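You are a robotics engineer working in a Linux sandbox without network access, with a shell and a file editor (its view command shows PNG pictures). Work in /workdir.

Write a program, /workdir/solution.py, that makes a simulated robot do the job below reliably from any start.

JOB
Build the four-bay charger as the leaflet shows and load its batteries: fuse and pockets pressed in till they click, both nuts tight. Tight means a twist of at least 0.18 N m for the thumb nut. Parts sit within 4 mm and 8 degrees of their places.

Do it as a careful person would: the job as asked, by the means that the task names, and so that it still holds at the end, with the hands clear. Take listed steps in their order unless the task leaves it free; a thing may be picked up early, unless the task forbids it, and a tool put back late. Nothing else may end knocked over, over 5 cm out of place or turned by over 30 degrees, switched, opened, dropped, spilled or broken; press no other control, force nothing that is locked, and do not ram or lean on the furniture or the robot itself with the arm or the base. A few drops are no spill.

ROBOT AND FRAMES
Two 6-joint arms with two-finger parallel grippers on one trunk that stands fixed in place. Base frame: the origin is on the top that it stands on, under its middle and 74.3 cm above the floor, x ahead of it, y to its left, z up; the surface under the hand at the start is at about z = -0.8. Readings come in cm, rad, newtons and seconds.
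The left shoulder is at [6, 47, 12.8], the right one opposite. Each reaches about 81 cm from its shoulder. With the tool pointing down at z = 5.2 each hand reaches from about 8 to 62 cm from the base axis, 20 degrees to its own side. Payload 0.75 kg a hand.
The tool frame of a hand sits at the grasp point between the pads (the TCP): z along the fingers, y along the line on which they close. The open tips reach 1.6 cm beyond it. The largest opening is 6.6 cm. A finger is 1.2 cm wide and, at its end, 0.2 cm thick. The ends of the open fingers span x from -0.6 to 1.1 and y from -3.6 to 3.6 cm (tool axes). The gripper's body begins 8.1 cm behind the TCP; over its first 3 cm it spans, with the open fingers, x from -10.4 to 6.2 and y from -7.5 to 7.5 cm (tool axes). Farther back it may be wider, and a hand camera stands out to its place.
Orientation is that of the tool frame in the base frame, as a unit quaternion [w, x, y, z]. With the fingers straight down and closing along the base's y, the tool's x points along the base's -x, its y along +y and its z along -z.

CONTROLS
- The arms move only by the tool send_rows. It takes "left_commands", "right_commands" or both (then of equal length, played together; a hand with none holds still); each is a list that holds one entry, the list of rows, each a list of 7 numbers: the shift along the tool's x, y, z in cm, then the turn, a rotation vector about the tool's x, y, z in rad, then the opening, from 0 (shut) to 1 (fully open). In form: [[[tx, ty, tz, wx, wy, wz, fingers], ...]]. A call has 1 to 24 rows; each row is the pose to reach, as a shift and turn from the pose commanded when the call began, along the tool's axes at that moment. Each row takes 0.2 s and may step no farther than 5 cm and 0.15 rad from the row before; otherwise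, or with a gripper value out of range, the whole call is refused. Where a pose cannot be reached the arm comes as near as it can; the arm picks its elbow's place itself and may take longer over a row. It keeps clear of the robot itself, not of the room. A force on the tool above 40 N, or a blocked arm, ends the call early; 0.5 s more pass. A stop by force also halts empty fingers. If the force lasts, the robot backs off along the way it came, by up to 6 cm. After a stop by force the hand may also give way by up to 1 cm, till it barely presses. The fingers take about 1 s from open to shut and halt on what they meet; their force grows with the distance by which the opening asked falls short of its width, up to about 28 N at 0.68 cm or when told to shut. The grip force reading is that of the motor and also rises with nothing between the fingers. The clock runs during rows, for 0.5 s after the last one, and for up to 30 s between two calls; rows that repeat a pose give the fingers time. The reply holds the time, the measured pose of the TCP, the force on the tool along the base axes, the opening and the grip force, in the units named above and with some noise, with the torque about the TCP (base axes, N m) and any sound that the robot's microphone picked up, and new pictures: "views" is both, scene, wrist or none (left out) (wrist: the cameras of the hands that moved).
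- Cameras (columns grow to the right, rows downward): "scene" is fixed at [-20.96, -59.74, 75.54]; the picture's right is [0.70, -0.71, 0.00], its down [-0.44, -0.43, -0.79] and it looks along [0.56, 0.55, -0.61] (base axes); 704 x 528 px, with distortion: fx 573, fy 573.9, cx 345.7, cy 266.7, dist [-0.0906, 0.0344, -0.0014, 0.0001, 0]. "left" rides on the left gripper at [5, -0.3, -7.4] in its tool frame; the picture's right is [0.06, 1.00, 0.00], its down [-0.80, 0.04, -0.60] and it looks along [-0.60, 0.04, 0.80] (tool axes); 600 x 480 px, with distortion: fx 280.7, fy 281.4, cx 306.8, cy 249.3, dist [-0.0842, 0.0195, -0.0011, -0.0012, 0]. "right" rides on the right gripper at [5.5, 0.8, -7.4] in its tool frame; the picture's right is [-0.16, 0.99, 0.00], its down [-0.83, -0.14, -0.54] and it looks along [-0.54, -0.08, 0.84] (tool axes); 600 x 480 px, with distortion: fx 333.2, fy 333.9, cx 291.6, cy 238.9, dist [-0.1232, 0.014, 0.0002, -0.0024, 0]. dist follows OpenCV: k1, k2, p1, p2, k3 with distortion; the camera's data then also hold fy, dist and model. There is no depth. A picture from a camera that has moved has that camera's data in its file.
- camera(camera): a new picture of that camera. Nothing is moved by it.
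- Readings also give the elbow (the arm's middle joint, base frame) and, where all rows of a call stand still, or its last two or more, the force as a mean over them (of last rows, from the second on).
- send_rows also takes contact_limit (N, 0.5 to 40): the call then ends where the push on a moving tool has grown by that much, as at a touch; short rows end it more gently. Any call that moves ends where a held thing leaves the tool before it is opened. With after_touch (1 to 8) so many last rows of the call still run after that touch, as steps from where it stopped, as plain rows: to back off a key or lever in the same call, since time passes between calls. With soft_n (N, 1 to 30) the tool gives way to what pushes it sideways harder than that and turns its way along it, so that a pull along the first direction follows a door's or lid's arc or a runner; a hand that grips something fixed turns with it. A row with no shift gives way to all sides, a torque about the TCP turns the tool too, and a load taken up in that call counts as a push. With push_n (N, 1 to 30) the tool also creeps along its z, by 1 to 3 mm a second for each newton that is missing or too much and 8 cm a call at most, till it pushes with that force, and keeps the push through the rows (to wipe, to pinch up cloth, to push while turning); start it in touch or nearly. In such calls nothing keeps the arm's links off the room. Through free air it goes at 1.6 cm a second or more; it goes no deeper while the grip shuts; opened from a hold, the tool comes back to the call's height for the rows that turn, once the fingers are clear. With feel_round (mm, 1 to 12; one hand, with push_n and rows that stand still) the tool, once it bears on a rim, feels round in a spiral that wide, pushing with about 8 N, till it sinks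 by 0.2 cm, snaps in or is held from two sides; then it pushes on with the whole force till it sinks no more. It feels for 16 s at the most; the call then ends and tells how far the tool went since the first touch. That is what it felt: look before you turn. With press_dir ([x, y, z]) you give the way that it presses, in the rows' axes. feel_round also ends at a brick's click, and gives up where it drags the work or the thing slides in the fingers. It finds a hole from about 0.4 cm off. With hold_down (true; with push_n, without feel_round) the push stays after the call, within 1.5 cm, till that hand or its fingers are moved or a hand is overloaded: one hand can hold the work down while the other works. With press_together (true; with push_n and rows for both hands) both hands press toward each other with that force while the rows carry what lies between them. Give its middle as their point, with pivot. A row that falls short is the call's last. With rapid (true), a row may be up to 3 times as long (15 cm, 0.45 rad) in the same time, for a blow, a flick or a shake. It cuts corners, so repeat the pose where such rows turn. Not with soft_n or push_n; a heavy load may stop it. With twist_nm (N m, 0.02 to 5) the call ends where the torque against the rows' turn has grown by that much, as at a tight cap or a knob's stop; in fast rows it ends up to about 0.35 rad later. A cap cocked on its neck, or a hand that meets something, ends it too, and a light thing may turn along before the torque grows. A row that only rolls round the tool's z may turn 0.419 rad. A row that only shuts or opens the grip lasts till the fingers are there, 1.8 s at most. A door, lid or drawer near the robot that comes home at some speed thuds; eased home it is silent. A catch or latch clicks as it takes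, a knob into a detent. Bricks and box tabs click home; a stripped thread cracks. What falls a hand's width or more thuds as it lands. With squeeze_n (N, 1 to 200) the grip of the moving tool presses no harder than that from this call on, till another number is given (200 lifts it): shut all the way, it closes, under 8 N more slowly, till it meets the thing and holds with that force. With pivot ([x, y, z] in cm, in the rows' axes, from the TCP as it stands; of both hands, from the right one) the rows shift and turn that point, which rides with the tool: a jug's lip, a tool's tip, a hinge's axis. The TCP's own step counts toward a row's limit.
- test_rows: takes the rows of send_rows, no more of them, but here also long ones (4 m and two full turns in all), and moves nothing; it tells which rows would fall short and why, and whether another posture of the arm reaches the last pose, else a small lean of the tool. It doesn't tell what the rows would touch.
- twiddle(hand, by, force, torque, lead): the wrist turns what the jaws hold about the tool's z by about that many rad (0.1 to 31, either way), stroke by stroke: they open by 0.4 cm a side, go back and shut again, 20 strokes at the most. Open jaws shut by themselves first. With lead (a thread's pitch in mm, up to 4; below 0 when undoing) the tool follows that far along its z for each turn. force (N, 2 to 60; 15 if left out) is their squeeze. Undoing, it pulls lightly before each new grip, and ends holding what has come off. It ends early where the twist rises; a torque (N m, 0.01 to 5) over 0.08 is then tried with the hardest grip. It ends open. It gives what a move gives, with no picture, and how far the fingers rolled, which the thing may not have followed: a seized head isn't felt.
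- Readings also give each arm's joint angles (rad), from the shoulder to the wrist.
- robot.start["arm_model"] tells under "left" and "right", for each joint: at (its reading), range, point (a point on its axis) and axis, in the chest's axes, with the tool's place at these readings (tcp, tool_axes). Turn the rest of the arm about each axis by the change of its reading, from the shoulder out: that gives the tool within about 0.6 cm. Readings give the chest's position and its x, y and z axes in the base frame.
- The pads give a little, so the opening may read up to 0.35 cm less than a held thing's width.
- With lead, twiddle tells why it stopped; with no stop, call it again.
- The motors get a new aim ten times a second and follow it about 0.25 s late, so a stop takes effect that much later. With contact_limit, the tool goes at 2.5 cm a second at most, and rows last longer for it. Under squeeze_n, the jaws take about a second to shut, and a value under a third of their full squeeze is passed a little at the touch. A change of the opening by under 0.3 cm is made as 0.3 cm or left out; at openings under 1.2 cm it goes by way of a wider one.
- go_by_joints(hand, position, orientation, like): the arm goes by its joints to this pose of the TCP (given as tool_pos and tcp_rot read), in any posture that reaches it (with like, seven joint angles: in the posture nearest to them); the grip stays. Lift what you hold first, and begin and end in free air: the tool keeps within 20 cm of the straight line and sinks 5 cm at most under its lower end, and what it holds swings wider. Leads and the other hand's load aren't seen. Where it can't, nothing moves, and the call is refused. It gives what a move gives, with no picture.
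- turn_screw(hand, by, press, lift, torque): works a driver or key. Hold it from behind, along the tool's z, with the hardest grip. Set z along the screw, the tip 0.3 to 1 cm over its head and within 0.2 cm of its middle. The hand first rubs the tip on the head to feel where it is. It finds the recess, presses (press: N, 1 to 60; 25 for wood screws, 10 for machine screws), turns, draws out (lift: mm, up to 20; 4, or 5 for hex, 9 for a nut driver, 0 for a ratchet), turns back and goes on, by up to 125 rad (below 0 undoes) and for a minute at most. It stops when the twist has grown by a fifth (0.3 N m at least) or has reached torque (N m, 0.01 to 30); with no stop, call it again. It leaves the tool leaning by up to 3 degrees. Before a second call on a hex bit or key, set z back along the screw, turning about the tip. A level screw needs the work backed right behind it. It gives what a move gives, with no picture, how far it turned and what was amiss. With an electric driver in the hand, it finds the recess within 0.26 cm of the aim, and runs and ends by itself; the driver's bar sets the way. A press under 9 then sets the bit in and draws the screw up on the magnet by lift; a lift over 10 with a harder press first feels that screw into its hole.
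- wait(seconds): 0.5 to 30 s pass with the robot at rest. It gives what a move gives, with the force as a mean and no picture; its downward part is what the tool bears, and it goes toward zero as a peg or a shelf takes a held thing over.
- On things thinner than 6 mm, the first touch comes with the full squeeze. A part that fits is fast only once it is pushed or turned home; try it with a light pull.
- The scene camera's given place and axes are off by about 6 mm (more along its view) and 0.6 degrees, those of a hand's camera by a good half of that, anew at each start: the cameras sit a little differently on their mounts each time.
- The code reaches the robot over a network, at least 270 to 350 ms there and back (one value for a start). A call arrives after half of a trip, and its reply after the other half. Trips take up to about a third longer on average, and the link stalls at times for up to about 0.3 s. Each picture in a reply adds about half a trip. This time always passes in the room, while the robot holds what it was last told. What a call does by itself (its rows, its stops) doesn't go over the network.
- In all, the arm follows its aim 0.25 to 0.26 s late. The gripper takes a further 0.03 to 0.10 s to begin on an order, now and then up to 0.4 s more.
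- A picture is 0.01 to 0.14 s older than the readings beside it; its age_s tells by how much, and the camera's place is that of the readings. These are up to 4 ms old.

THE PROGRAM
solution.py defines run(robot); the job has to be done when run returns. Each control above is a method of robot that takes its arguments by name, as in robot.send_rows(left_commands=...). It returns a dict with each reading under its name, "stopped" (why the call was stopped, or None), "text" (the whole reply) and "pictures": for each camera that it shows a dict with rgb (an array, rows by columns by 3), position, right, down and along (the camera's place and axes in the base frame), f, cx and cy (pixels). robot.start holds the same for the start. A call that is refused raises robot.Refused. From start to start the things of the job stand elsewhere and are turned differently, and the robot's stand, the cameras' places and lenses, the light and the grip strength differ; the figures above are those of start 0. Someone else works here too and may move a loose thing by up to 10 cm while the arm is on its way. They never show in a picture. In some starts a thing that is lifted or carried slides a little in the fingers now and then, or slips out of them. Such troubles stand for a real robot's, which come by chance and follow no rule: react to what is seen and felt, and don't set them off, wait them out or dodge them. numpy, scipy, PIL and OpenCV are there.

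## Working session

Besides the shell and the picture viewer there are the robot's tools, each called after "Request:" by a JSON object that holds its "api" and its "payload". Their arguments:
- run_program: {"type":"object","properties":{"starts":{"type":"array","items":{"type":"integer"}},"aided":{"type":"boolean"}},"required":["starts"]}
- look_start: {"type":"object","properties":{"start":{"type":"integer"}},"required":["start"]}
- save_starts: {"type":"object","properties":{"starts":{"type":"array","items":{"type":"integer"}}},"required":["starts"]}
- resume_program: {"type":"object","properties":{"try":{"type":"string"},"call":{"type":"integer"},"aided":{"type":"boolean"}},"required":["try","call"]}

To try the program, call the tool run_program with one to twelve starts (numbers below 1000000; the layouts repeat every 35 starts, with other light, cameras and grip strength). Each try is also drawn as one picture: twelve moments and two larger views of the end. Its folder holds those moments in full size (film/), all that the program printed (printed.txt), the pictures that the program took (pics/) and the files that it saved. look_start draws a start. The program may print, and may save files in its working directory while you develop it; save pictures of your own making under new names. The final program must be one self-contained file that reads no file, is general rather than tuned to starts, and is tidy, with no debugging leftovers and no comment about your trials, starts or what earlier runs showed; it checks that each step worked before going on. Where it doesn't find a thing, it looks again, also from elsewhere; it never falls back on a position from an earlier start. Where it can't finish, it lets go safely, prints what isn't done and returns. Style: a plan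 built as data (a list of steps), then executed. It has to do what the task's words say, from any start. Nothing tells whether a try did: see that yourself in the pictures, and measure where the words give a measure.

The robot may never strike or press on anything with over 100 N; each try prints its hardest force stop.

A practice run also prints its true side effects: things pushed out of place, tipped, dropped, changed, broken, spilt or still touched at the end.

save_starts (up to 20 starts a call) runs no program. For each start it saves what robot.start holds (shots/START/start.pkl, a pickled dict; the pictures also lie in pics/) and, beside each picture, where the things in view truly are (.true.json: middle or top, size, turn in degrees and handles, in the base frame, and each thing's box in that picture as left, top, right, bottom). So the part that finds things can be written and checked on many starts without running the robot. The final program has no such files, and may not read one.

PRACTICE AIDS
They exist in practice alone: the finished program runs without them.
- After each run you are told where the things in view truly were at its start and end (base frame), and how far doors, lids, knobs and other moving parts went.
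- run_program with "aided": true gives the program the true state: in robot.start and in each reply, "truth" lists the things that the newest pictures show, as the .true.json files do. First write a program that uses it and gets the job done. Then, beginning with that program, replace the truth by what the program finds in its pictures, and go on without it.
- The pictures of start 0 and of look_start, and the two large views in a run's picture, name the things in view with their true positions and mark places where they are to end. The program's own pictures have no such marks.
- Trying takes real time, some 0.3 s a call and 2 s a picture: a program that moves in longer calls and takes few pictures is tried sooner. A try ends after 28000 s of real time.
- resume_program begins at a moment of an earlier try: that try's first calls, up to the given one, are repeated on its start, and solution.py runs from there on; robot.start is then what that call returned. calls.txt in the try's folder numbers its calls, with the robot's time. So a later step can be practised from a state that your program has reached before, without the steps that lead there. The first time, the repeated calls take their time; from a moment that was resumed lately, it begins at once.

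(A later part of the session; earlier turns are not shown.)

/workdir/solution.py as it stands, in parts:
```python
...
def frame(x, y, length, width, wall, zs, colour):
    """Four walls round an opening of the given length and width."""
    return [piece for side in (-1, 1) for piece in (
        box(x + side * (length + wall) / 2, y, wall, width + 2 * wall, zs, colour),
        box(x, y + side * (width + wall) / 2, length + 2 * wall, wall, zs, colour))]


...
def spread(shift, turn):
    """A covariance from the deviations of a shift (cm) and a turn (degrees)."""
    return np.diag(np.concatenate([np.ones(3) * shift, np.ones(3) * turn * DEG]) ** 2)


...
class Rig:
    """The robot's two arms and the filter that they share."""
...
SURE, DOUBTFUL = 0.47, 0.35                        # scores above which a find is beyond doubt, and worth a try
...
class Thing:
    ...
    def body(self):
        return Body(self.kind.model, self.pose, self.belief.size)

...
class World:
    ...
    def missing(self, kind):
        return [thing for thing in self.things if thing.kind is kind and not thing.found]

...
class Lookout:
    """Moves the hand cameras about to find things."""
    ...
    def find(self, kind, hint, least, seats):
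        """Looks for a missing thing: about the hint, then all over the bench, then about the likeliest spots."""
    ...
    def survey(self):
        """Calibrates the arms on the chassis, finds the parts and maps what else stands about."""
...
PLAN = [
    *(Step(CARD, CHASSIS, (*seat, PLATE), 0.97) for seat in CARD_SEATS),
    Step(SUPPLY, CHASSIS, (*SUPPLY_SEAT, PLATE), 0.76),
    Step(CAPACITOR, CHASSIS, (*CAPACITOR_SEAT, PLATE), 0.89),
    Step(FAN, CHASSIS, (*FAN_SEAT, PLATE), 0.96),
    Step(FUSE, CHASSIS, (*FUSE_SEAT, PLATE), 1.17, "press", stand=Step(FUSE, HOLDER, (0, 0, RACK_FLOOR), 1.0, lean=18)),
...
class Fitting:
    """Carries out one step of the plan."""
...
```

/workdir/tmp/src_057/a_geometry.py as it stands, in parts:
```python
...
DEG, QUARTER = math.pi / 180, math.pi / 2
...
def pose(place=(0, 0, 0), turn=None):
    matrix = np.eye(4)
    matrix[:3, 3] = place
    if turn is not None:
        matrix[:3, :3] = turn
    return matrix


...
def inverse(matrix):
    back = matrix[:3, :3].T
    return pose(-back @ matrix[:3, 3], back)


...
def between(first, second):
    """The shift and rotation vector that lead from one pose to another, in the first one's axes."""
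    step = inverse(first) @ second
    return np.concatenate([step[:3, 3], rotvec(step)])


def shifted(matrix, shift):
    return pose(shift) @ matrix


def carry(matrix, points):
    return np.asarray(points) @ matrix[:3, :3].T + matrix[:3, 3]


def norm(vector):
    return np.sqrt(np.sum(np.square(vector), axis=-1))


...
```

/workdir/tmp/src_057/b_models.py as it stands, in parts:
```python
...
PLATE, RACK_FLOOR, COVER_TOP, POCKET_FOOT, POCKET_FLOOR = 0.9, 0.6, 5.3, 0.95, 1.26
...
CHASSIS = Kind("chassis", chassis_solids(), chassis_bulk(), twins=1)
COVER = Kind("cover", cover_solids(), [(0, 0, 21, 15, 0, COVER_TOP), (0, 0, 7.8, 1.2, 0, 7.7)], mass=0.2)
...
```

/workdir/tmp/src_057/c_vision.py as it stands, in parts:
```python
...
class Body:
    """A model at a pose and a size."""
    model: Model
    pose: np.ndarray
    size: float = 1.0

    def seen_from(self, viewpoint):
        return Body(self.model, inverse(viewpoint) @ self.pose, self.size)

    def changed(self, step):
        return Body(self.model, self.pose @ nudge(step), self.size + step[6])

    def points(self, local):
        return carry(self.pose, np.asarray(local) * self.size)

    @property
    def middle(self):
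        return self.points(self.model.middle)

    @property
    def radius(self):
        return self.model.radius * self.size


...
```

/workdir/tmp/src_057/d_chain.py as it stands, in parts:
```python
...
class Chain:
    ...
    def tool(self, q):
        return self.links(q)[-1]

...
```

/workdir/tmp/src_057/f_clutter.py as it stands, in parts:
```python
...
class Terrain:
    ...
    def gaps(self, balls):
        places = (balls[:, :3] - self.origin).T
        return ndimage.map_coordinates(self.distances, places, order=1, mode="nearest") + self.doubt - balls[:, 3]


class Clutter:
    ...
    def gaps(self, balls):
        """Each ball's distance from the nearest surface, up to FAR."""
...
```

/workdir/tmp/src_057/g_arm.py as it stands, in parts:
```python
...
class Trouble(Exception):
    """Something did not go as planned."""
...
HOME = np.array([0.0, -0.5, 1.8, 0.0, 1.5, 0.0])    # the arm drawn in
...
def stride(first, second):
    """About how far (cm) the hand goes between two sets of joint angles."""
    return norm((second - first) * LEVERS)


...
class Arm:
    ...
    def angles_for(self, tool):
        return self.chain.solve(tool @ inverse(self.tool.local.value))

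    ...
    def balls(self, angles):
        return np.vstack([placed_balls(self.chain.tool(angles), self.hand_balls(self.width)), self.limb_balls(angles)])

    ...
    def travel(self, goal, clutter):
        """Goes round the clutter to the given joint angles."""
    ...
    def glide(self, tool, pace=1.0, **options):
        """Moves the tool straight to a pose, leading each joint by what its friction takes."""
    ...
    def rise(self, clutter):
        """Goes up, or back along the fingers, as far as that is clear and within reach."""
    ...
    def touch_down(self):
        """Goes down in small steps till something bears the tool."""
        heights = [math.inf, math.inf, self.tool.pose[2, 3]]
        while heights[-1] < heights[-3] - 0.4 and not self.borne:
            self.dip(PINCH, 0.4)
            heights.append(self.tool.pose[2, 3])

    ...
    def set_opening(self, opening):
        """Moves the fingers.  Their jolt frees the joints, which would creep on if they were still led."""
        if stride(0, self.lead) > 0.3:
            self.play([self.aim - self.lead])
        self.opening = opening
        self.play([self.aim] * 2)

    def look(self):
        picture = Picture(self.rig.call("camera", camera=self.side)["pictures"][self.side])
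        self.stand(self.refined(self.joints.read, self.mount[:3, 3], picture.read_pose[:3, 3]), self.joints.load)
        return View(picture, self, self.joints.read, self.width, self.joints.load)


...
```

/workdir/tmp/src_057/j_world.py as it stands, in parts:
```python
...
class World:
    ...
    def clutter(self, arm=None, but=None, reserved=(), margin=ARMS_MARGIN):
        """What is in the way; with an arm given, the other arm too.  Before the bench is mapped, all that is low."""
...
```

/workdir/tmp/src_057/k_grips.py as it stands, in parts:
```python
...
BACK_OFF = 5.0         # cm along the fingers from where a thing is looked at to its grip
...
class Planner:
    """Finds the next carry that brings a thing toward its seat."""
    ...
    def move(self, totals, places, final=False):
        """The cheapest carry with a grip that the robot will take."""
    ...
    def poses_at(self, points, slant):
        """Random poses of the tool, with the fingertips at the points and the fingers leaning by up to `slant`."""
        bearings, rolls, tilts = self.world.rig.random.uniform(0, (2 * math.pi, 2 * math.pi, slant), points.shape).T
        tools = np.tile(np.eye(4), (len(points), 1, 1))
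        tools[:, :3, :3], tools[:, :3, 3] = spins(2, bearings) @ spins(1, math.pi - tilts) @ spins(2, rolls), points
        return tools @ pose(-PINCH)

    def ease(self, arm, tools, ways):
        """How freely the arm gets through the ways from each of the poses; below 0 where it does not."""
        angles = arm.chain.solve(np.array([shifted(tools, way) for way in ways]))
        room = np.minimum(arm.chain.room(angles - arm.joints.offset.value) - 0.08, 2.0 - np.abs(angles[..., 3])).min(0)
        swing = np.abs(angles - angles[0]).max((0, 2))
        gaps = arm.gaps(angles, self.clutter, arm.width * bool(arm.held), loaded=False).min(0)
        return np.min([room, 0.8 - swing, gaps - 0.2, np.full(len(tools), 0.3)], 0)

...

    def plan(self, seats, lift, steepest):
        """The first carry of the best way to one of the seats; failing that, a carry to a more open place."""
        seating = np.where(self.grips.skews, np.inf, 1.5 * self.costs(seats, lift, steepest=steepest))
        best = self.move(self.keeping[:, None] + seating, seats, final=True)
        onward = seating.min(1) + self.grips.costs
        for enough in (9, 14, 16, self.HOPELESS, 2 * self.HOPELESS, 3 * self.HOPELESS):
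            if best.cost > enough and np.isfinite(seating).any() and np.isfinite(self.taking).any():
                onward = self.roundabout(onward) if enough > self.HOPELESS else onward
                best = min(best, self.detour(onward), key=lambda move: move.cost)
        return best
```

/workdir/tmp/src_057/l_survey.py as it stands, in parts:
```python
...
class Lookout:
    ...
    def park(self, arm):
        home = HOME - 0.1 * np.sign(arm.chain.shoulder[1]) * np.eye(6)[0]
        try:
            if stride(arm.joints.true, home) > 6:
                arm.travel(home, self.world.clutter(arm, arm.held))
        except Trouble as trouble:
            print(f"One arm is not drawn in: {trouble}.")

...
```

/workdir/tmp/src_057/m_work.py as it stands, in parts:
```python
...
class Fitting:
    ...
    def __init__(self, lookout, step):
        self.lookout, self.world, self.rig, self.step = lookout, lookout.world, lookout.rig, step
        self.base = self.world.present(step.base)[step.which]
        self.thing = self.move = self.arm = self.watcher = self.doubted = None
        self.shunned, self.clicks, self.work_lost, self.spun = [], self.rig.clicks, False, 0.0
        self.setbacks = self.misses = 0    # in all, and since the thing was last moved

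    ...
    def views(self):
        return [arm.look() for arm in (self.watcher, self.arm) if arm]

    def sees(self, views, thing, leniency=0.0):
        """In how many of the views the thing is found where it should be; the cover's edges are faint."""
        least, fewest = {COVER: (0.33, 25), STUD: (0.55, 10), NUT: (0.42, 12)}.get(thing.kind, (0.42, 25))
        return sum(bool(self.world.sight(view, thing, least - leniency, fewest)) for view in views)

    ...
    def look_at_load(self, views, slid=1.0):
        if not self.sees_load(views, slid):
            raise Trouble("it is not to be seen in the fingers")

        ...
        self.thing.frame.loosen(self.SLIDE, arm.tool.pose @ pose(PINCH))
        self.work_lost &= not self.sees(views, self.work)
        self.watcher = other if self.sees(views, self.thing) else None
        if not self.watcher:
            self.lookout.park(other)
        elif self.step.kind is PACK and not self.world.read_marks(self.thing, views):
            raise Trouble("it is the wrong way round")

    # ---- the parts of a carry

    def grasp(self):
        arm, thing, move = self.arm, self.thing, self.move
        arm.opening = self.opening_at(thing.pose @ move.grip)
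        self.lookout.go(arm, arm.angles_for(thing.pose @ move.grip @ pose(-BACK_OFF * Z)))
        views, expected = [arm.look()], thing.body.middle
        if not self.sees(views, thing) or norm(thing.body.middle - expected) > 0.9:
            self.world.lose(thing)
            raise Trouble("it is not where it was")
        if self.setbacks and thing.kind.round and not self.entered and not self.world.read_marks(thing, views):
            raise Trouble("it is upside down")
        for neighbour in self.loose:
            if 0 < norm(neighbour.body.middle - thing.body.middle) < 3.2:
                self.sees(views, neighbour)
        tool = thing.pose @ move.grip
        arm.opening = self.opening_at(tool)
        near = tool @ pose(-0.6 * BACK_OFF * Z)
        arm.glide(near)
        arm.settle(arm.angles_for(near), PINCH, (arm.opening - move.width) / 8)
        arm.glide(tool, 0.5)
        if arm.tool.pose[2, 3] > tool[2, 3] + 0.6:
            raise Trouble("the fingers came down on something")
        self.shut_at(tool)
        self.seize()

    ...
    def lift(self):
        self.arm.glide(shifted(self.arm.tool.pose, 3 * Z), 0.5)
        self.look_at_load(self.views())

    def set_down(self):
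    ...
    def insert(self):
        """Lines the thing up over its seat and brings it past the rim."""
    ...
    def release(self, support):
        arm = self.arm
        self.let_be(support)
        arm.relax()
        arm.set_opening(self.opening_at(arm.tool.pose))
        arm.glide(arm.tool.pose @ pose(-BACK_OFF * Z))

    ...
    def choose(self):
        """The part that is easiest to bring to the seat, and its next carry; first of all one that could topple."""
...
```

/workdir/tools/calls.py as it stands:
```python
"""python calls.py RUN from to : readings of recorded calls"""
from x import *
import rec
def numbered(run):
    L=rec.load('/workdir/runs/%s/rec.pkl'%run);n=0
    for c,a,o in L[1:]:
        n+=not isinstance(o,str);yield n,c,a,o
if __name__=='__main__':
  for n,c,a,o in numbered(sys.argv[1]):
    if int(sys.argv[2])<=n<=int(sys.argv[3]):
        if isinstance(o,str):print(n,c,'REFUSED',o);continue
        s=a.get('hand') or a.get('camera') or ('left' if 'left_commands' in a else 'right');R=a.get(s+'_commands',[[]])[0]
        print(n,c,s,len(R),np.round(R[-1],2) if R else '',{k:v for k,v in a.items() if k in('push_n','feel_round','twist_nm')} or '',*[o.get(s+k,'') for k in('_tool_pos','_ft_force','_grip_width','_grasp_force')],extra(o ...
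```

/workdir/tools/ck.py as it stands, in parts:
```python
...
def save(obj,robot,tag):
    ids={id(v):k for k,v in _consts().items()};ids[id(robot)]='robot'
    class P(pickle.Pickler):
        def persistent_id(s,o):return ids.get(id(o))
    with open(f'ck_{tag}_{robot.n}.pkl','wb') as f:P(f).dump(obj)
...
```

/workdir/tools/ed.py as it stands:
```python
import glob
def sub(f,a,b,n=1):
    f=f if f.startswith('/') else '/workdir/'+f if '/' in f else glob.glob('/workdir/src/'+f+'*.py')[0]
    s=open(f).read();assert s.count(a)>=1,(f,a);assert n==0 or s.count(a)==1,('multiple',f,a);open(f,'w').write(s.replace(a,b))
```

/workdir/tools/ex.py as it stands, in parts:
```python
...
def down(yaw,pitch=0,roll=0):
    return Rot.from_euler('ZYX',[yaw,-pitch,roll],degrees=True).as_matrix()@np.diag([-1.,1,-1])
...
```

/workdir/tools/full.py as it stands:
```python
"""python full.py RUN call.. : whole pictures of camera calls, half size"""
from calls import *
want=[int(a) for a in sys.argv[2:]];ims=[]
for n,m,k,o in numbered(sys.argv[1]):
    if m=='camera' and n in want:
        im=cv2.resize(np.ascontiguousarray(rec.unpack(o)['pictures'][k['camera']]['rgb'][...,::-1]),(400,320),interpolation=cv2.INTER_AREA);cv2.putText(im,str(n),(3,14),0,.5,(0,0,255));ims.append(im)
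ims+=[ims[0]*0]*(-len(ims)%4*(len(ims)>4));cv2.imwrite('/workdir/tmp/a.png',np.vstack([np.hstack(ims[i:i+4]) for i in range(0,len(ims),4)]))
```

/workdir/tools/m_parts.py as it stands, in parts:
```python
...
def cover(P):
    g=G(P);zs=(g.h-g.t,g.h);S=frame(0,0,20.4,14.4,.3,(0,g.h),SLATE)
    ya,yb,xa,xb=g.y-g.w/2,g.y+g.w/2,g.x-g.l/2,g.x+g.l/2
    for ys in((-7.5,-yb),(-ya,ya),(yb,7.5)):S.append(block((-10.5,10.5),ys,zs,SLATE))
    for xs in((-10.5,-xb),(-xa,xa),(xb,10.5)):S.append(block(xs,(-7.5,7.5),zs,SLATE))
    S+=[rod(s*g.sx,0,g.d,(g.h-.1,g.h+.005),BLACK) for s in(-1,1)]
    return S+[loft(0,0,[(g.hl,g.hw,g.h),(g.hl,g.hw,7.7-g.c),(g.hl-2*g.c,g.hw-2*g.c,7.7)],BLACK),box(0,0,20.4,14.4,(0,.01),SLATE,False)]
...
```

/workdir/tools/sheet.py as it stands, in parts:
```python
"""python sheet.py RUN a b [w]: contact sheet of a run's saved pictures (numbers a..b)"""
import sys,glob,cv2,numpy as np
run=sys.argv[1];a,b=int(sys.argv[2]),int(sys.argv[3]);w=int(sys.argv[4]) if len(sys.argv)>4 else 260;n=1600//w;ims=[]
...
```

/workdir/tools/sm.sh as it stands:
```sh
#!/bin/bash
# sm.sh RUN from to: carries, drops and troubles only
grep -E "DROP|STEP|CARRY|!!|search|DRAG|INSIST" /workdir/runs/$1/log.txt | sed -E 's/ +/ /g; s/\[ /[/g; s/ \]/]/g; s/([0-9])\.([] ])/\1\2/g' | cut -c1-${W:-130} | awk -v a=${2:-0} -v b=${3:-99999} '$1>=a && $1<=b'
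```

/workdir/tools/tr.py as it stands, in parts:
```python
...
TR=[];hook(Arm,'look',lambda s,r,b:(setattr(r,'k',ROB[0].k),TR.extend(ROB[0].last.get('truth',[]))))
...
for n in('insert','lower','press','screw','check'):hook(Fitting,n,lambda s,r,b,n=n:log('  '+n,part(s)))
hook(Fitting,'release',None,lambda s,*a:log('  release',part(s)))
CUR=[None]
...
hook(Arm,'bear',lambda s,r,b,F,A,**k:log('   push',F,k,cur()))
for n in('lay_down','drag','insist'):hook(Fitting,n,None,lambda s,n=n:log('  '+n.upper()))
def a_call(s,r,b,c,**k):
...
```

View /workdir/tmp/a.png

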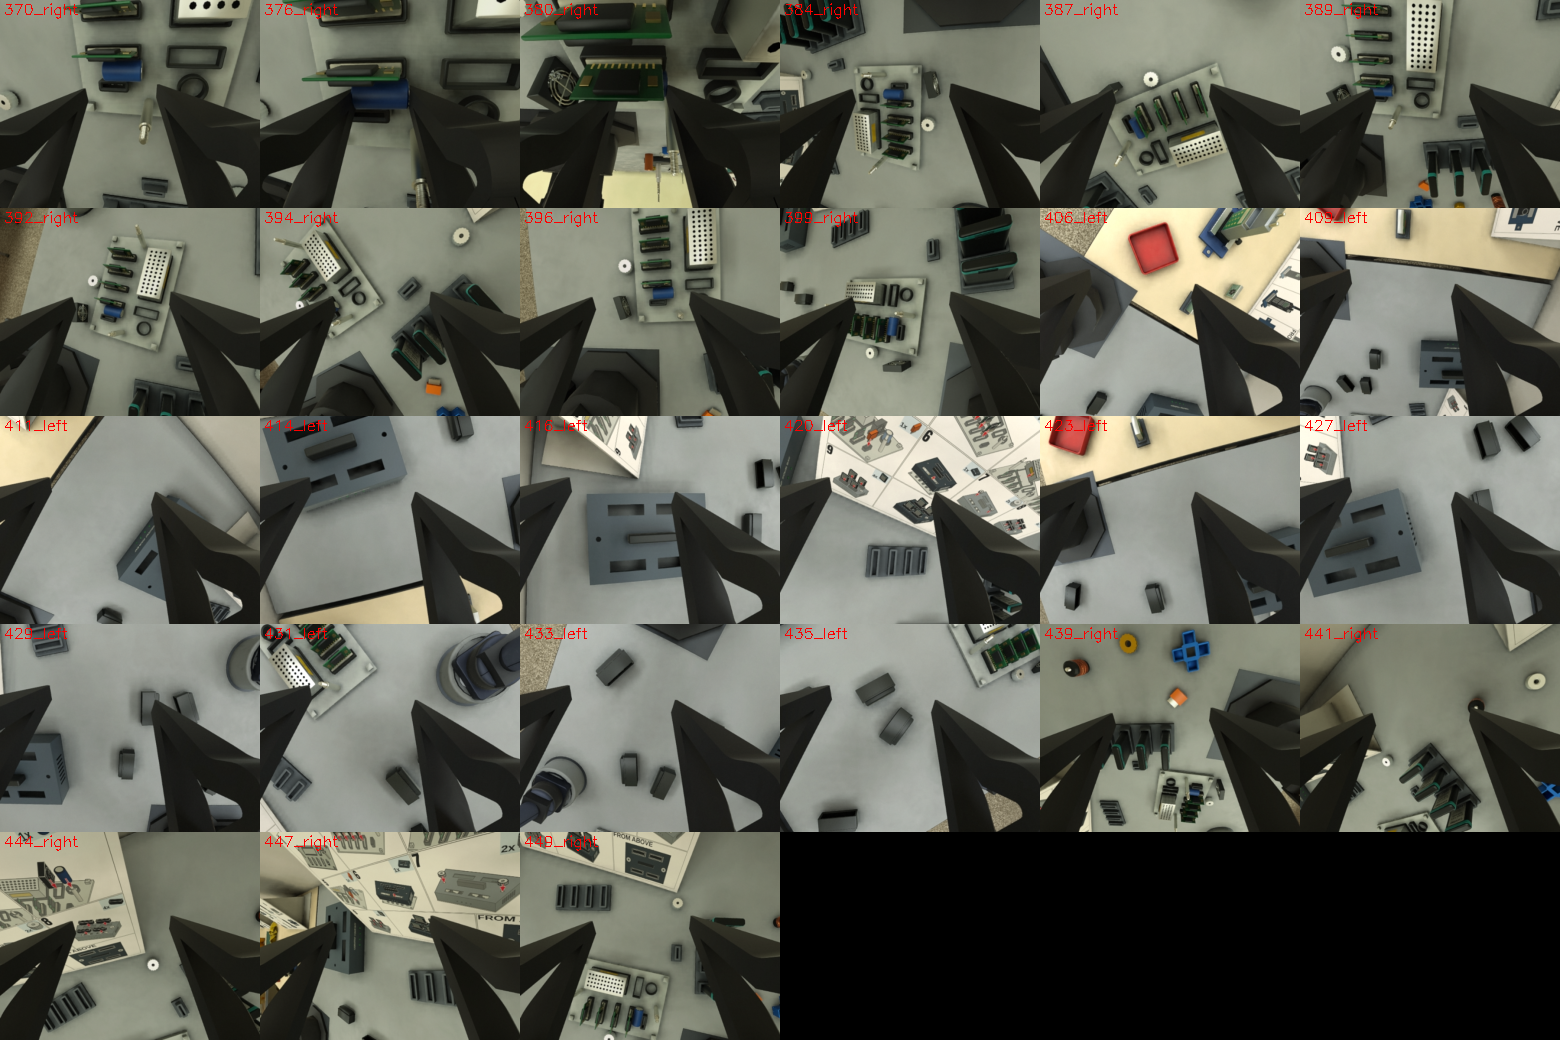

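```bash
cd /workdir; python3 tools/sheet.py 057_start128 370 380 530; for k in 370 376 380; do cat runs/057_start128/pics/${k}_right.json | tr -d ' \n' | cut -c1-260; echo; done
```

```text
{"position":[29.4,-10.77,14.77],"right":[0.9731,0.1424,-0.1811],"down":[0.2086,-0.878,0.4308],"along":[-0.0977,-0.457,-0.8841],"f":334.2,"cx":290.8,"cy":245.9,"fy":333.9,"dist":[-0.0555,0.0112,-0.0005,-0.0012,0],"model":"radial","age_s":0.043}

{"position":[28.47,-10.56,11.92],"right":[0.9729,0.1366,-0.1869],"down":[0.2082,-0.8694,0.4481],"along":[-0.1012,-0.4748,-0.8743],"f":334.2,"cx":290.8,"cy":245.9,"fy":333.9,"dist":[-0.0555,0.0112,-0.0005,-0.0012,0],"model":"radial","age_s":0.049}

{"position":[17.99,-17.51,9.24],"right":[0.9981,0.0508,-0.0342],"down":[0.0542,-0.4726,0.8795],"along":[0.0286,-0.8798,-0.4745],"f":334.2,"cx":290.8,"cy":245.9,"fy":333.9,"dist":[-0.0555,0.0112,-0.0005,-0.0012,0],"model":"radial","age_s":0.045}
```

View /workdir/tmp/a.png

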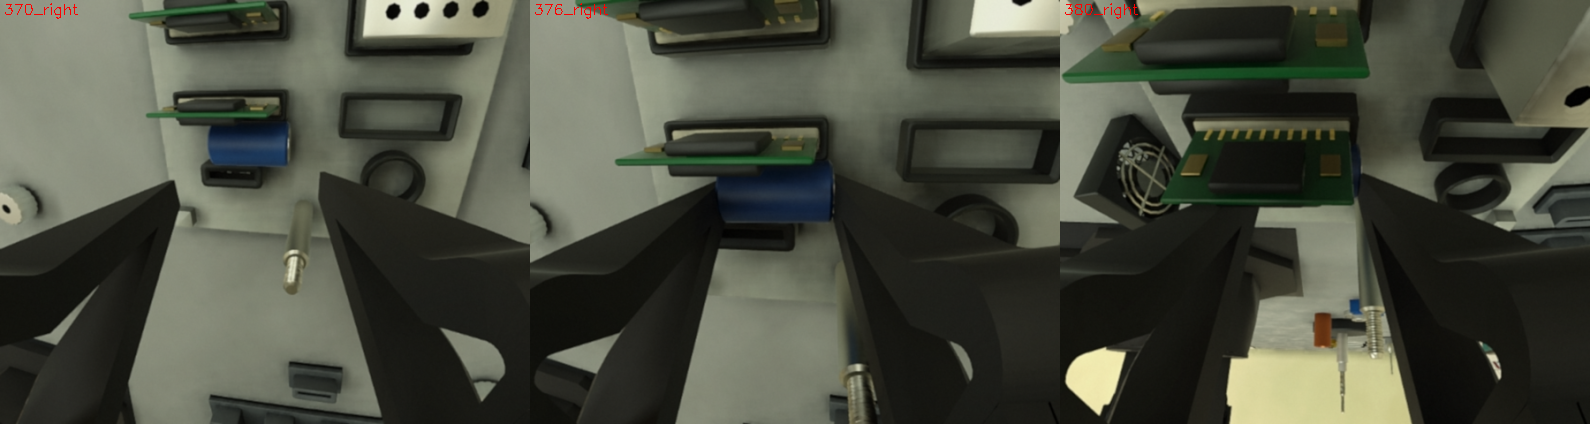

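```bash
cd /workdir; cat tools/stub.sh; sed -n 362,380p runs/057_start128/calls.txt | tr '\n' ';'; cat >> tools/tr.py <<'E'

def adopt(robot,done):
    """survey in the middle of a built run, with the first `done` steps taken as fitted"""
    R=ROB[0]=Rec(robot);L=Lookout(World(Rig(R)));W=L.world;ps=W.place_studs
    def put():
        ps()
        for s in PLAN[:done]:
            F=Fitting(L,s);t=W.missing(s.kind)[0];t.frame.put(F.base.frame,F.seat,spread(0.05,0.5));t.found=t.fitted=t.fast=True
    W.place_studs=put;L.survey();del W.place_studs
    F=CUR[0]=Fitting(L,PLAN[done])
    if not F.loose:L.find(F.step.kind,W.chassis.body.middle,DOUBTFUL,[])
    save((L,done),R,str(done));return R,L
E
tools/stub.sh "None,99"; cat solution.py
```

```text
#!/bin/bash
# usage: stub.sh 'python args for tr.drive'
cat > /workdir/solution.py <<F
import os;os.environ['OMP_NUM_THREADS']='1'
import sys;sys.path.insert(0,'/workdir/tools')
import tr
def run(robot):tr.drive(robot,$1)
F
362 822.1 s send_rows;363 822.5 s camera;364 828.4 s send_rows;365 831.0 s send_rows;366 831.5 s camera;367 834.0 s send_rows;368 834.4 s camera;369 837.1 s send_rows;370 842.9 s send_rows;371 845.4 s send_rows;372 845.8 s camera;373 849.9 s send_rows;374 850.3 s camera;375 851.6 s go_by_joints;376 857.4 s send_rows;377 859.3 s send_rows;378 859.7 s camera;379 862.2 s send_rows;380 862.6 s camera;import os;os.environ['OMP_NUM_THREADS']='1'
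import sys;sys.path.insert(0,'/workdir/tools')
import tr
def run(robot):tr.drive(robot,None,99)
```

```bash
cd /workdir; cat > solution.py <<'E'
import os;os.environ['OMP_NUM_THREADS']='1'
import sys;sys.path.insert(0,'/workdir/tools')
import tr
from tr import *
def run(robot):
    R,L=tr.adopt(robot,5);F=CUR[0]
    print([(t['name'],t['centre'],t.get('tilt')) for t in TR[-60:] if t['name'] in('capacitor','charger chassis')][-4:])
    F.choose();print(between(F.base.pose,F.thing.pose),carry(inverse(F.base.pose),F.thing.body.middle)/L.rig.belief.size)
    F.grasp();z=F.arm.tool.pose[2,3];F.lift();print('risen',F.arm.tool.pose[2,3]-z,F.arm.force)
    print(F.sees(F.views(),F.work),[(t['name'],t['centre'],t.get('tilt')) for t in R.last['truth'] if t['name'] in('capacitor','charger chassis')])
E
```

```text
(no output)
```

Request:
{"api": "resume_program", "payload": {"try": "057_start128", "call": 321, "aided": true}}

```text
start 128: the program crashed; ended at 702 s after 0 calls; force stops 0; side effects: none; picture: runs/058_start128/film.png
truly, at the start (base frame, cm): charger chassis middle [28.8, -8.1, 3.6], turned -82.0 degrees; power supply middle [11.0, -5.6, 1.6], turned 105.0 degrees; circuit card middle [41.2, -2.0, 2.5], turned 98.0 degrees; circuit card middle [41.0, -4.1, 2.5], turned 102.0 degrees; circuit card middle [41.7, -7.7, 2.5], turned 102.0 degrees; circuit card middle [42.4, -11.2, 2.5], turned 103.0 degrees; cooling fan middle [10.5, -27.7, 1.9], turned -164.0 degrees; capacitor middle [36.9, -24.7, 1.7], turned 12.0 degrees; charger cover middle [49.2, 25.4, 3.8], turned 4.0 degrees; training pack middle [27.7, -40.5, 4.2], turned 101.0 degrees; training pack middle [32.2, -39.5, 4.2], turned 101.0 degrees; training pack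 middle [36.7, -38.6, 4.2], turned 101.0 degrees; training pack middle [41.2, -37.7, 4.2], turned 101.0 degrees; fuse middle [27.2, -50.2, 0.4], turned 56.0 degrees; thumb nut middle [44.6, -28.3, 0.7], turned -95.0 degrees; thumb nut middle [11.0, -20.3, 0.7], turned 172.0 degrees
truly, at the end (base frame, cm): charger chassis middle [28.8, -8.1, 3.6], turned -82.0 degrees; power supply middle [32.1, -4.8, 2.4], turned 97.0 degrees; circuit card middle [24.6, -2.6, 2.7], turned 98.0 degrees; circuit card middle [25.8, -12.1, 2.7], turned 98.0 degrees; circuit card middle [25.4, -9.0, 2.7], turned 98.0 degrees; circuit card middle [25.0, -5.8, 2.7], turned 98.0 degrees; cooling fan middle [10.5, -27.7, 1.9], turned -164.0 degrees; capacitor middle [27.0, -13.6, 1.8], turned -84.0 degrees; charger cover middle [49.2, 25.4, 3.8], turned 4.0 degrees; training pack middle [27.7, -40.5, 4.2], turned 101.0 degrees; training pack middle [32.2, -39.5, 4.2], turned 101.0 degrees; training pack middle [36.7, -38.6, 4.2], turned 101.0 degrees; training pack middle [41.2, -37.7, 4.2], turned 101.0 degrees; fuse middle [27.2, -50.2, 0.4], turned 56.0 degrees; thumb nut middle [44.6, -28.3, 0.7], turned -95.0 degrees; thumb nut middle [11.0, -20.3, 0.7], turned 172.0 degrees
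Traceback (most recent call last):
  File "solution.py", line 6, in run
    R,L=tr.adopt(robot,5);F=CUR[0]
        ~~~~~~~~^^^^^^^^^
  File "/workdir/tools/tr.py", line 105, in adopt
    R=ROB[0]=Rec(robot);L=Lookout(World(Rig(R)));W=L.world;ps=W.place_studs
                                        ~~~^^^
  File "/workdir/src/g_arm.py", line 392, in __init__
    self.arms, self.clicks = [Arm(self, side) for side in ("left", "right")], 0
                              ~~~^^^^^^^^^^^^
  File "/workdir/src/g_arm.py", line 74, in __init__
    self.lens = Picture(start["pictures"][side])
                        ~~~~~~~~~~~~~~~~~^^^^^^
KeyError: 'left'
```

```bash
cd /workdir; sed -i 's/^    R=ROB\[0\]=Rec(robot);L=Lookout(World(Rig(R)));W=L.world;ps=W.place_studs/    robot.start["pictures"]={s:robot.camera(camera=s)["pictures"][s] for s in("left","right")};P=robot.start["pictures"];robot.start.update(robot.wait(seconds=.5));robot.start["pictures"]=P\n&/' tools/tr.py; tail -16 tools/tr.py | head -6
```

```text
NUTLOG=0
hook(Fitting,'tighten',lambda s,r,b,*a:log('  tighten %.2f'%r,b,tn()),lambda s,*a:tn())
hook(Arm,'roll',lambda s,r,b,t,**k:k and log('   roll %.1f'%t,'tw %.2f'%s.twist,s.force.round(),s.width,f(between(CUR[0].seat@CUR[0].move.grip,s.tool.pose)),tn()))

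def adopt(robot,done):
    """survey in the middle of a built run, with the first `done` steps taken as fitted"""
```

Request:
{"api": "resume_program", "payload": {"try": "057_start128", "call": 321, "aided": true}}

```text
start 128: the program crashed; ended at 982 s after 118 calls; force stops 0; side effects: none; picture: runs/059_start128/film.png
truly, at the start (base frame, cm): charger chassis middle [28.8, -8.1, 3.6], turned -82.0 degrees; power supply middle [11.0, -5.6, 1.6], turned 105.0 degrees; circuit card middle [41.2, -2.0, 2.5], turned 98.0 degrees; circuit card middle [41.0, -4.1, 2.5], turned 102.0 degrees; circuit card middle [41.7, -7.7, 2.5], turned 102.0 degrees; circuit card middle [42.4, -11.2, 2.5], turned 103.0 degrees; cooling fan middle [10.5, -27.7, 1.9], turned -164.0 degrees; capacitor middle [36.9, -24.7, 1.7], turned 12.0 degrees; charger cover middle [49.2, 25.4, 3.8], turned 4.0 degrees; training pack middle [27.7, -40.5, 4.2], turned 101.0 degrees; training pack middle [32.2, -39.5, 4.2], turned 101.0 degrees; training pack middle [36.7, -38.6, 4.2], turned 101.0 degrees; training pack middle [41.2, -37.7, 4.2], turned 101.0 degrees; fuse middle [27.2, -50.2, 0.4], turned 56.0 degrees; thumb nut middle [44.6, -28.3, 0.7], turned -95.0 degrees; thumb nut middle [11.0, -20.3, 0.7], turned 172.0 degrees
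truly, at the end (base frame, cm): charger chassis middle [28.8, -8.1, 3.6], turned -82.0 degrees; power supply middle [32.1, -4.8, 2.4], turned 97.0 degrees; circuit card middle [24.6, -2.6, 2.7], turned 98.0 degrees; circuit card middle [25.8, -12.1, 2.7], turned 98.0 degrees; circuit card middle [25.4, -9.0, 2.7], turned 98.0 degrees; circuit card middle [25.0, -5.8, 2.7], turned 98.0 degrees; cooling fan middle [10.5, -27.7, 1.9], turned -164.0 degrees; capacitor middle [27.0, -13.6, 1.8], turned -84.0 degrees; charger cover middle [49.2, 25.4, 3.8], turned 4.0 degrees; training pack middle [27.7, -40.5, 4.2], turned 101.0 degrees; training pack middle [32.2, -39.5, 4.2], turned 101.0 degrees; training pack middle [36.7, -38.6, 4.2], turned 101.0 degrees; training pack middle [41.2, -37.7, 4.2], turned 101.0 degrees; fuse middle [27.2, -50.2, 0.4], turned 56.0 degrees; thumb nut middle [44.6, -28.3, 0.7], turned -95.0 degrees; thumb nut middle [11.0, -20.3, 0.7], turned 172.0 degrees
[('charger chassis', [28.8, -8.1, 3.6], 0), ('capacitor', [27.0, -13.6, 1.8], 92), ('charger chassis', [28.8, -8.1, 3.6], 0), ('capacitor', [27.0, -13.6, 1.8], 92)]
Traceback (most recent call last):
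  File "solution.py", line 8, in run
    F.choose();print(between(F.base.pose,F.thing.pose),carry(inverse(F.base.pose),F.thing.body.middle)/L.rig.belief.size)
    ~~~~~~~~^^
  File "/workdir/tools/tr.py", line 17, in w
    r=g(s,*a,**k)
  File "/workdir/tools/tr.py", line 17, in w
    r=g(s,*a,**k)
  File "/workdir/src/m_work.py", line 428, in choose
    raise Trouble("no grip brings it to its seat" if loose else "it is not to be found")
dev.Trouble: no grip brings it to its seat
```

```bash
cd /workdir/tools; export OMP_NUM_THREADS=1; cat > /tmp/t.py <<'E'
from ed import *
sub('k_','''    def plan(self, seats, lift, steepest):''','''    def pin(self, arm, reserved):
        """A pose of the shut fingers over a free spot of the chassis, as near the thing as the other hand allows."""
        self.clutter, corner = self.world.clutter(arm, None, reserved), CHASSIS.halves[0] * (0.9, 0.9, 0)
        spots = self.world.rig.random.uniform(-corner, corner, (2000, 3)) + (PLATE + 0.7) * Z
        tools = self.poses_at(self.world.chassis.body.points(spots), 50 * DEG)
        eases = self.ease(arm, tools, np.linspace(0 * Z, BACK_OFF * Z, 4))
        if eases.max() < 0:
            raise Trouble("the chassis cannot be held down")
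        return tools[np.argmax(100 * eases - 10 * tools[:, 2, 2] - norm(tools[:, :3, 3] - self.thing.body.middle))]

    def plan(self, seats, lift, steepest):''')
sub('l_','''        home = HOME - 0.1 * np.sign(arm.chain.shoulder[1]) * np.eye(6)[0]
        try:
            if stride(arm.joints.true, home) > 6:
                arm.travel(home, self.world.clutter(arm, arm.held))
''','''        home, clutter = HOME - 0.1 * np.sign(arm.chain.shoulder[1]) * np.eye(6)[0], self.world.clutter(arm, arm.held)
        try:
            if stride(arm.joints.true, home) > 6:
                if arm.gaps(arm.joints.true, clutter) < 0.3:
                    arm.rise(clutter)
                arm.travel(home, clutter)
''')
sub('m_','''        self.shunned, self.clicks, self.work_lost, self.spun = [], self.rig.clicks, False, 0.0
''','''        self.shunned, self.clicks, self.spun = [], self.rig.clicks, 0.0
        self.work_lost = self.wedged = False
''')
sub('m_','''    @property
    def hemmed_in(self):''','''    @property
    def lodged(self):
        """Whether the thing lies on the open chassis."""
        place = carry(inverse(self.world.chassis.pose), self.thing.body.middle) / self.rig.belief.size
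        return not self.world.cover.fitted and (np.abs(place) < CHASSIS.halves[0])[:2].all()

    @property
    def hemmed_in(self):''')
sub('m_','''    # ---- the parts of a carry

''','''    def pin_chassis(self):
        """Has the other hand hold the chassis down."""
        arm, other, tool = self.arm, self.rig.other(self.arm), self.thing.pose @ self.move.grip
        reserved = [arm.balls(arm.angles_for(shifted(tool, height * Z))) for height in (0, 3)]
        pin = Planner(self.world, self.thing).pin(other, reserved)
        other.set_opening(0)
        other.travel(other.angles_for(shifted(pin, BACK_OFF * Z)), self.world.clutter(other))
        other.glide(pin, 0.5)
        other.touch_down()

    # ---- the parts of a carry

''')
sub('m_','''        views, expected = [arm.look()], thing.body.middle
''','''        if self.wedged and self.lodged:
            self.pin_chassis()
        views, expected = [arm.look()], thing.body.middle
''')
sub('m_','''        self.arm.glide(shifted(self.arm.tool.pose, 3 * Z), 0.5)
        self.look_at_load(self.views())
''','''        """What has fallen onto the chassis may be wedged there: the chassis has to stay behind."""
        arm, low, lodged = self.arm, self.arm.tool.pose, self.lodged and self.step.kind is not COVER
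        arm.glide(shifted(low, 3 * Z), 0.5)
        views = self.views()
        pulled_free = self.wedged and arm.tool.pose[2, 3] > low[2, 3] + 2.3
        if lodged and not (self.sees(views, self.world.chassis) or pulled_free):
            arm.glide(low, 0.3)
            self.release(self.world.chassis.frame)
            self.wedged = True
            raise Trouble("the chassis came up with it")
        self.look_at_load(views)
''')
E
python3 - < /tmp/t.py; ls ../runs/059_start128/; cat ../runs/059_start128/log.txt | tail -5 | cut -c1-200; ./stub.sh "'059_start128/ck_5',7"; tail -3 ../runs/059_start128/calls.txt; sed -i "s/for n in('lay_down','drag','insist')/for n in('lay_down','drag','insist','pin_chassis')/; s/^hook(Fitting,'release',None/hook(Fitting,'views',None,lambda s:log('   z %.2f'%s.arm.tool.pose[2,3],s.arm.force,s.rig.other(s.arm).force) if sys._getframe(2).f_code.co_name=='lift' else 0)\n&/" tr.py; sed -i 's/DRAG|INSIST/DRAG|INSIST|PIN/' sm.sh
```

```text
calls.txt
ck_5_115.pkl
ck_hunt_115.pkl
film
film.png
log.txt
pics
printed.txt
rec.pkl
sights.pkl
solution.py
  97   search 
  97   search 
  97   search 0.25 [ 28. -58.   2.] [-0. -0.  1.]  | 0.23 [ 26. -60.   2.] [ 0. -0.  1.] 
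 115   search 0.71 [ 27. -14.   2.] [-0.  1. -0.] T[-4  0  0] t92 | 0.71 [ 27. -14.   2.] [-1. -0. -0.] T[-4  0  0] t92
437 978.9 s camera
438 981.4 s send_rows
439 981.8 s camera
```

Request:
{"api": "resume_program", "payload": {"try": "059_start128", "call": 439, "aided": true}}

```text
start 128: the program ran to its end; ended at 2003 s after 453 calls; force stops 0; side effects: none; picture: runs/060_start128/film.png
truly, at the start (base frame, cm): charger chassis middle [28.8, -8.1, 3.6], turned -82.0 degrees; power supply middle [11.0, -5.6, 1.6], turned 105.0 degrees; circuit card middle [41.2, -2.0, 2.5], turned 98.0 degrees; circuit card middle [41.0, -4.1, 2.5], turned 102.0 degrees; circuit card middle [41.7, -7.7, 2.5], turned 102.0 degrees; circuit card middle [42.4, -11.2, 2.5], turned 103.0 degrees; cooling fan middle [10.5, -27.7, 1.9], turned -164.0 degrees; capacitor middle [36.9, -24.7, 1.7], turned 12.0 degrees; charger cover middle [49.2, 25.4, 3.8], turned 4.0 degrees; training pack middle [27.7, -40.5, 4.2], turned 101.0 degrees; training pack middle [32.2, -39.5, 4.2], turned 101.0 degrees; training pack middle [36.7, -38.6, 4.2], turned 101.0 degrees; training pack middle [41.2, -37.7, 4.2], turned 101.0 degrees; fuse middle [27.2, -50.2, 0.4], turned 56.0 degrees; thumb nut middle [44.6, -28.3, 0.7], turned -95.0 degrees; thumb nut middle [11.0, -20.3, 0.7], turned 172.0 degrees
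truly, at the end (base frame, cm): charger chassis middle [27.3, -11.6, 3.6], turned -87.0 degrees; power supply middle [30.8, -8.6, 2.4], turned 93.0 degrees; circuit card middle [23.6, -5.7, 2.7], turned 93.0 degrees; circuit card middle [23.9, -15.4, 2.7], turned 93.0 degrees; circuit card middle [23.8, -12.1, 2.7], turned 93.0 degrees; circuit card middle [23.7, -8.9, 2.7], turned 93.0 degrees; cooling fan middle [31.2, -15.4, 2.7], turned 93.0 degrees; capacitor middle [31.5, -18.3, 2.5], turned 90.0 degrees; charger cover middle [49.2, 25.4, 3.8], turned 4.0 degrees; training pack middle [27.7, -40.5, 4.2], turned 101.0 degrees; training pack middle [32.2, -39.5, 4.2], turned 101.0 degrees; training pack middle [36.7, -38.6, 4.2], turned 101.0 degrees; training pack middle [41.2, -37.7, 4.2], turned 101.0 degrees; fuse middle [27.2, -50.2, 0.4], turned 56.0 degrees; thumb nut middle [44.6, -28.3, 0.7], turned -95.0 degrees; thumb nut middle [11.0, -20.3, 0.7], turned 172.0 degrees
115 The capacitor: no grip brings it to its seat.
127 The capacitor: the chassis came up with it.
144 The capacitor: no grip brings it to its seat.
181 The capacitor: the chassis came up with it.
454 The capacitor: it is not where it was.
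DONE
cpu 109
```

```bash
cd /workdir; sed -E 's/ +/ /g' runs/060_start128/log.txt | cut -c1-150 | grep -v "sight . chassis ok" | head -90
```

```text
 115 STEP 5
 115 !! The capacitor: no grip brings it to its seat.
 115 CARRY capacitor right via [ 18. -20.] from [ 25. -14.] tilt 8 7 w3.49 cost 13.9
 117 sight r capacitor ok 0.57 n145 s0.6 [ 0.2 0.2 -0.5 0.1 -1.3 0. ] T[-4 0 0] t92
 118 settle 0 0.077
 121 grasp [-1.3 0. -0.1 -0. 0.2 0. ] w3.42
 122 z 4.56 [ 2.4 3.6 -19. ] [ 3.8 -1.5 4. ]
 123 sight r chassis FAIL 0.10 n351 s2.1 [0. 0. 0. 0. 0. 0.] T[ -1 7 -17] t5
 124 release [-78.3 9.3 30.7 3.4 -98.3 1.4] F[ -9 -18 23] w3.38
 127 !! The capacitor: the chassis came up with it.
 144 work seen in 7 T[-5 2 -7] t0
 144 !! The capacitor: no grip brings it to its seat.
 161 search 0.64 [ 26. -15. 2.] [-0.5 0.9 0.1] T[-6 1 1] t93 | 0.63 [ 26. -14. 2.] [ 0.5 -0.9 -0. ] T[-5 1 2] t93
 161 CARRY capacitor right via [ 17. -26.] from [ 24. -15.] tilt 9 23 w3.49 cost 13.8
 163 PIN_CHASSIS
 169 dip 0.40 
 170 dip 0.40 
 171 sight r capacitor ok 0.63 n131 s0.6 [ 0.9 -0.4 0.7 -0.8 -1.6 -0.2] T[-6 1 1] t93
 172 settle 0 0.092
 175 grasp [ 0.6 0. -0. -0. 0.1 -0. ] w3.46
 176 z 5.28 [ 4.3 8.9 -17.9] [-0.9 1. 9.7]
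 177 sight r chassis FAIL 0.15 n275 s1.8 [0. 0. 0. 0. 0. 0.] T[ -3 0 -20] t8
 178 release [-116. -12.5 -67.2 -23.5 -71. 21.5] F[-2 -5 14] w3.42
 181 !! The capacitor: the chassis came up with it.
 200 work seen in 7 T[-5 2 -7] t0
 200 CARRY capacitor right via [ 21. -29.] from [ 24. -16.] tilt 9 23 w3.49 cost 14.0
 201 PIN_CHASSIS
 207 dip 0.40 
 208 dip 0.40 
 209 sight r capacitor ok 0.47 n94 s2.5 [-2. 2.5 0.8 0.8 1. -0.4] T[-5 0 2] t94
 210 settle 0 0.064
 213 grasp [-0. -0. 1.1 -0. 0. 0. ] w3.38
 214 z 4.84 [ 5.2 9. -21.3] [-1.3 0.4 11. ]
 215 sight r chassis FAIL 0.14 n368 s1.7 [0. 0. 0. 0. 0. 0.] T[ -3 2 -18] t6
 216 release [-124.6 -12.6 50.8 -6.2 1. 28. ] F[-2 -8 16] w3.38
 219 !! The capacitor: the chassis came up with it.
 239 work seen in 7 T[-5 2 -7] t0
 239 CARRY capacitor right via [ 18. -16.] from [ 24. -16.] tilt 11 38 w3.49 cost 15.0
 240 PIN_CHASSIS
 247 dip 0.40 
 248 dip 0.40 
 249 sight r capacitor ok 0.68 n105 s3.5 [-2.9 3.2 0.8 -0.4 0.2 -0. ] T[-5 -1 0] t95
 250 settle 0 0.235
 253 grasp [ 0.6 -0. 0.9 -0. 0.2 0. ] w3.38
 254 z 5.02 [ 3.7 7.8 -18.9] [-0.5 1.1 10.1]
 255 sight r chassis FAIL 0.07 n287 s1.7 [0. 0. 0. 0. 0. 0.] T[ -3 0 -19] t7
 256 release [ -30.2 -12.2 -59. -39.6 -157. -4.2] F[-3 -4 15] w3.38
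 259 !! The capacitor: the chassis came up with it.
 280 work seen in 7 T[-5 2 -7] t0
 280 CARRY capacitor right via [ 17. -26.] from [ 24. -16.] tilt 9 23 w3.49 cost 15.0
 281 PIN_CHASSIS
 288 dip 0.40 
 289 dip 0.40 
 290 dip 0.40 
 291 sight r capacitor ok 0.57 n137 s4.1 [-4. 0. 1.4 -1.3 -1.3 0.1] T[-5 1 2] t97
 292 settle 0 0.034
 295 grasp [ 0.3 -0. 0.1 0. 0.1 -0. ] w3.38
 296 z 5.47 [ 3.6 9.8 -18.8] [-1.2 0.2 10.7]
 297 sight r chassis FAIL 0.12 n277 s1.7 [0. 0. 0. 0. 0. 0.] T[ -3 0 -20] t7
 298 release [-119.4 -15.7 44.4 -13.8 -22.7 25. ] F[ 0 -4 10] w3.38
 301 !! The capacitor: the chassis came up with it.
 321 work seen in 7 T[-5 2 -7] t0
 321 CARRY capacitor right via [ 14. -26.] from [ 24. -17.] tilt 21 8 w3.49 cost 13.3
 323 PIN_CHASSIS
 330 dip 0.40 
 331 dip 0.40 
 332 sight r capacitor ok 0.57 n115 s2.6 [-1.4 0.7 1.2 -0.2 -0.8 -0.2] T[-5 0 3] t97
 333 settle 0 0.158
 336 grasp [ 1.8 -0. 0.2 0. 0. -0. ] w3.38
 337 z 5.39 [ 3.1 10.3 -20.6] [-0.5 4.4 13.3]
 338 sight r chassis FAIL 0.12 n267 s1.7 [0. 0. 0. 0. 0. 0.] T[ -2 0 -18] t7
 339 release [-80.7 -16.8 118.5 -8.2 -0.5 27. ] F[ 1 -3 5] w3.38
 342 !! The capacitor: the chassis came up with it.
 361 work seen in 7 T[-6 1 -7] t0
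 361 CARRY capacitor right via [ 21. -28.] from [ 24. -17.] tilt 21 8 w3.49 cost 13.1
 364 PIN_CHASSIS
 370 dip 0.40 
 371 dip 0.40 
 372 dip 0.40 
 373 sight r capacitor ok 0.61 n167 s5.4 [-3.3 3.6 2.8 -0. 0.8 -0.5] T[-5 1 3] t96
 376 settle 2 0.049
 379 grasp [-1.7 0. 0.1 -0. -0.1 -0. ] w3.42
 380 z 5.26 [ 2.7 8.9 -19.3] [-1.3 6.3 17.3]
 381 sight r chassis FAIL 0.13 n421 s1.5 [0. 0. 0. 0. 0. 0.] T[ -2 -1 -19] t7
 382 release [110.4 -16.4 43.2 27.5 135.1 22.2] F[ 1 -2 2] w3.38
 385 !! The capacitor: the chassis came up with it.
 406 work seen in 7 T[-5 2 -7] t0
 406 CARRY capacitor right via [ 8. -12.] from [ 24. -17.] tilt 35 7 w3.49 cost 13.4
 408 PIN_CHASSIS
 413 dip 0.40 
```

```bash
cd /workdir; sed -E 's/ +/ /g' runs/060_start128/log.txt | cut -c1-150 | awk '$1>=406 && $1<=456' ; cd tools; export OMP_NUM_THREADS=1; for k in 169 207 247 288 330 370 413; do python3 calls.py 060_start128 $k $((k+1)) | cut -c1-150 | tail -1; done; python3 full.py 060_start128 171 177 373 381 415 416 417 418 419 420 421 422 423 424
```

```text
 406 sight r chassis ok 0.68 n384 s1.4 [ 3.4 -3.4 -0. 0. 0. -1.7] T[-5 2 -7] t0
 406 sight r chassis ok 0.73 n362 s1.0 [-0.1 0.1 0. -0. -0. 0.1] T[-5 2 -7] t0
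 406 sight r chassis ok 0.79 n394 s0.7 [ 0.1 0.1 0. 0. 0. -0. ] T[-5 2 -7] t0
 406 sight r chassis ok 0.71 n357 s2.1 [-0.3 -0.1 -0. 0. 0. -0.1] T[-5 2 -7] t0
 406 sight r chassis ok 0.71 n424 s0.6 [-0. 0.1 0. -0. -0. 0. ] T[-5 2 -7] t0
 406 sight r chassis ok 0.75 n405 s0.8 [ 0. -0. -0. -0. -0. 0.] T[-5 2 -7] t0
 406 sight r chassis ok 0.74 n337 s1.5 [ 0.1 0. 0. -0. -0. 0. ] T[-5 2 -7] t0
 406 work seen in 7 T[-5 2 -7] t0
 406 CARRY capacitor right via [ 8. -12.] from [ 24. -17.] tilt 35 7 w3.49 cost 13.4
 408 PIN_CHASSIS
 413 dip 0.40 
 414 dip 0.40 
 415 sight r capacitor ok 0.51 n91 s4.6 [ 0.6 0.3 2.6 -0.5 -2.1 -0. ] T[-6 -2 4] t95
 416 settle 0 0.010
 419 grasp [ 0.5 0. 0.6 0. 0.1 -0. ] w3.42
 420 z 5.61 [ 3.7 11.3 -19. ] [-1.6 3.4 15. ]
 421 sight r chassis FAIL 0.09 n285 s2.3 [0. 0. 0. 0. 0. 0.] T[ -3 -2 -19] t8
 422 release [-45.8 -16.3 168.2 -15.8 -35.2 23. ] F[ 0 -3 8] w3.38
 425 !! The capacitor: the chassis came up with it.
 443 sight r chassis ok 0.69 n435 s1.0 [ 2.2 -2.9 -0. 0. 0. -1.2] T[-6 1 -6] t0
 443 sight r chassis ok 0.74 n335 s1.4 [ 0.3 0.1 0. 0. 0. -0.1] T[-6 1 -6] t0
 443 sight r chassis ok 0.71 n387 s1.8 [-0.5 0.2 0. -0. -0. 0.1] T[-5 2 -7] t0
 443 sight r chassis ok 0.72 n354 s1.5 [-0.1 0.1 0. 0. 0. -0.1] T[-5 2 -7] t0
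 443 sight r chassis ok 0.72 n388 s1.5 [ 0.1 0.1 0. 0. 0. -0. ] T[-5 2 -7] t0
 443 sight r chassis ok 0.79 n311 s2.3 [-0.1 -0.1 -0. 0. 0. -0. ] T[-5 2 -7] t0
 443 sight r chassis ok 0.72 n365 s0.6 [ 0. 0. 0. -0. -0. 0.] T[-5 2 -7] t0
 443 work seen in 7 T[-5 2 -7] t0
 443 CARRY capacitor right final from [ 24. -17.] tilt 38 60 w2.00 cost 8.1
 445 PIN_CHASSIS
 452 dip 0.40 
 453 dip 0.40 
 454 sight r capacitor FAIL 0.39 n161 s3.6 [0. 0. 0. 0. 0. 0.] T[-7 -4 5] t94
 454 !! The capacitor: it is not where it was.
170 send_rows left 13 [-14.28  17.44  -5.03  -0.12   0.36   1.54   0.  ]  [23.11, -2.24, 19.17] [-0.4, 6.8, -1.3] 0.0 26.0 
208 send_rows right 4 [ 2.25  0.87  0.43 -0.03 -0.01 -0.38  0.83]  [27.59, -18.08, 7.94] [4.8, 3.7, -0.7] 5.47 0.1 
248 send_rows right 1 [ 0.1  -0.14  0.01 -0.01  0.    0.04  0.83]  [28.09, -13.87, 13.11] [3.8, 5.0, 0.2] 5.47 0.1 
289 camera right 0       
331 send_rows left 1 [-0.28 -0.13 -0.02  0.   -0.   -0.    0.  ]  [33.76, 44.56, 31.78] [0.3, 0.3, -0.2] 0.0 25.6 
371 go_by_joints right 0   [29.34, -7.24, 17.88] [1.1, 0.1, -1.4] 6.59 0.0 
414 send_rows right 1 [ 0.27 -0.03  0.    0.01 -0.02  0.01  0.  ]  [32.18, -18.65, 4.03] [-1.6, -0.4, -0.8] 1.84 33.2 
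```

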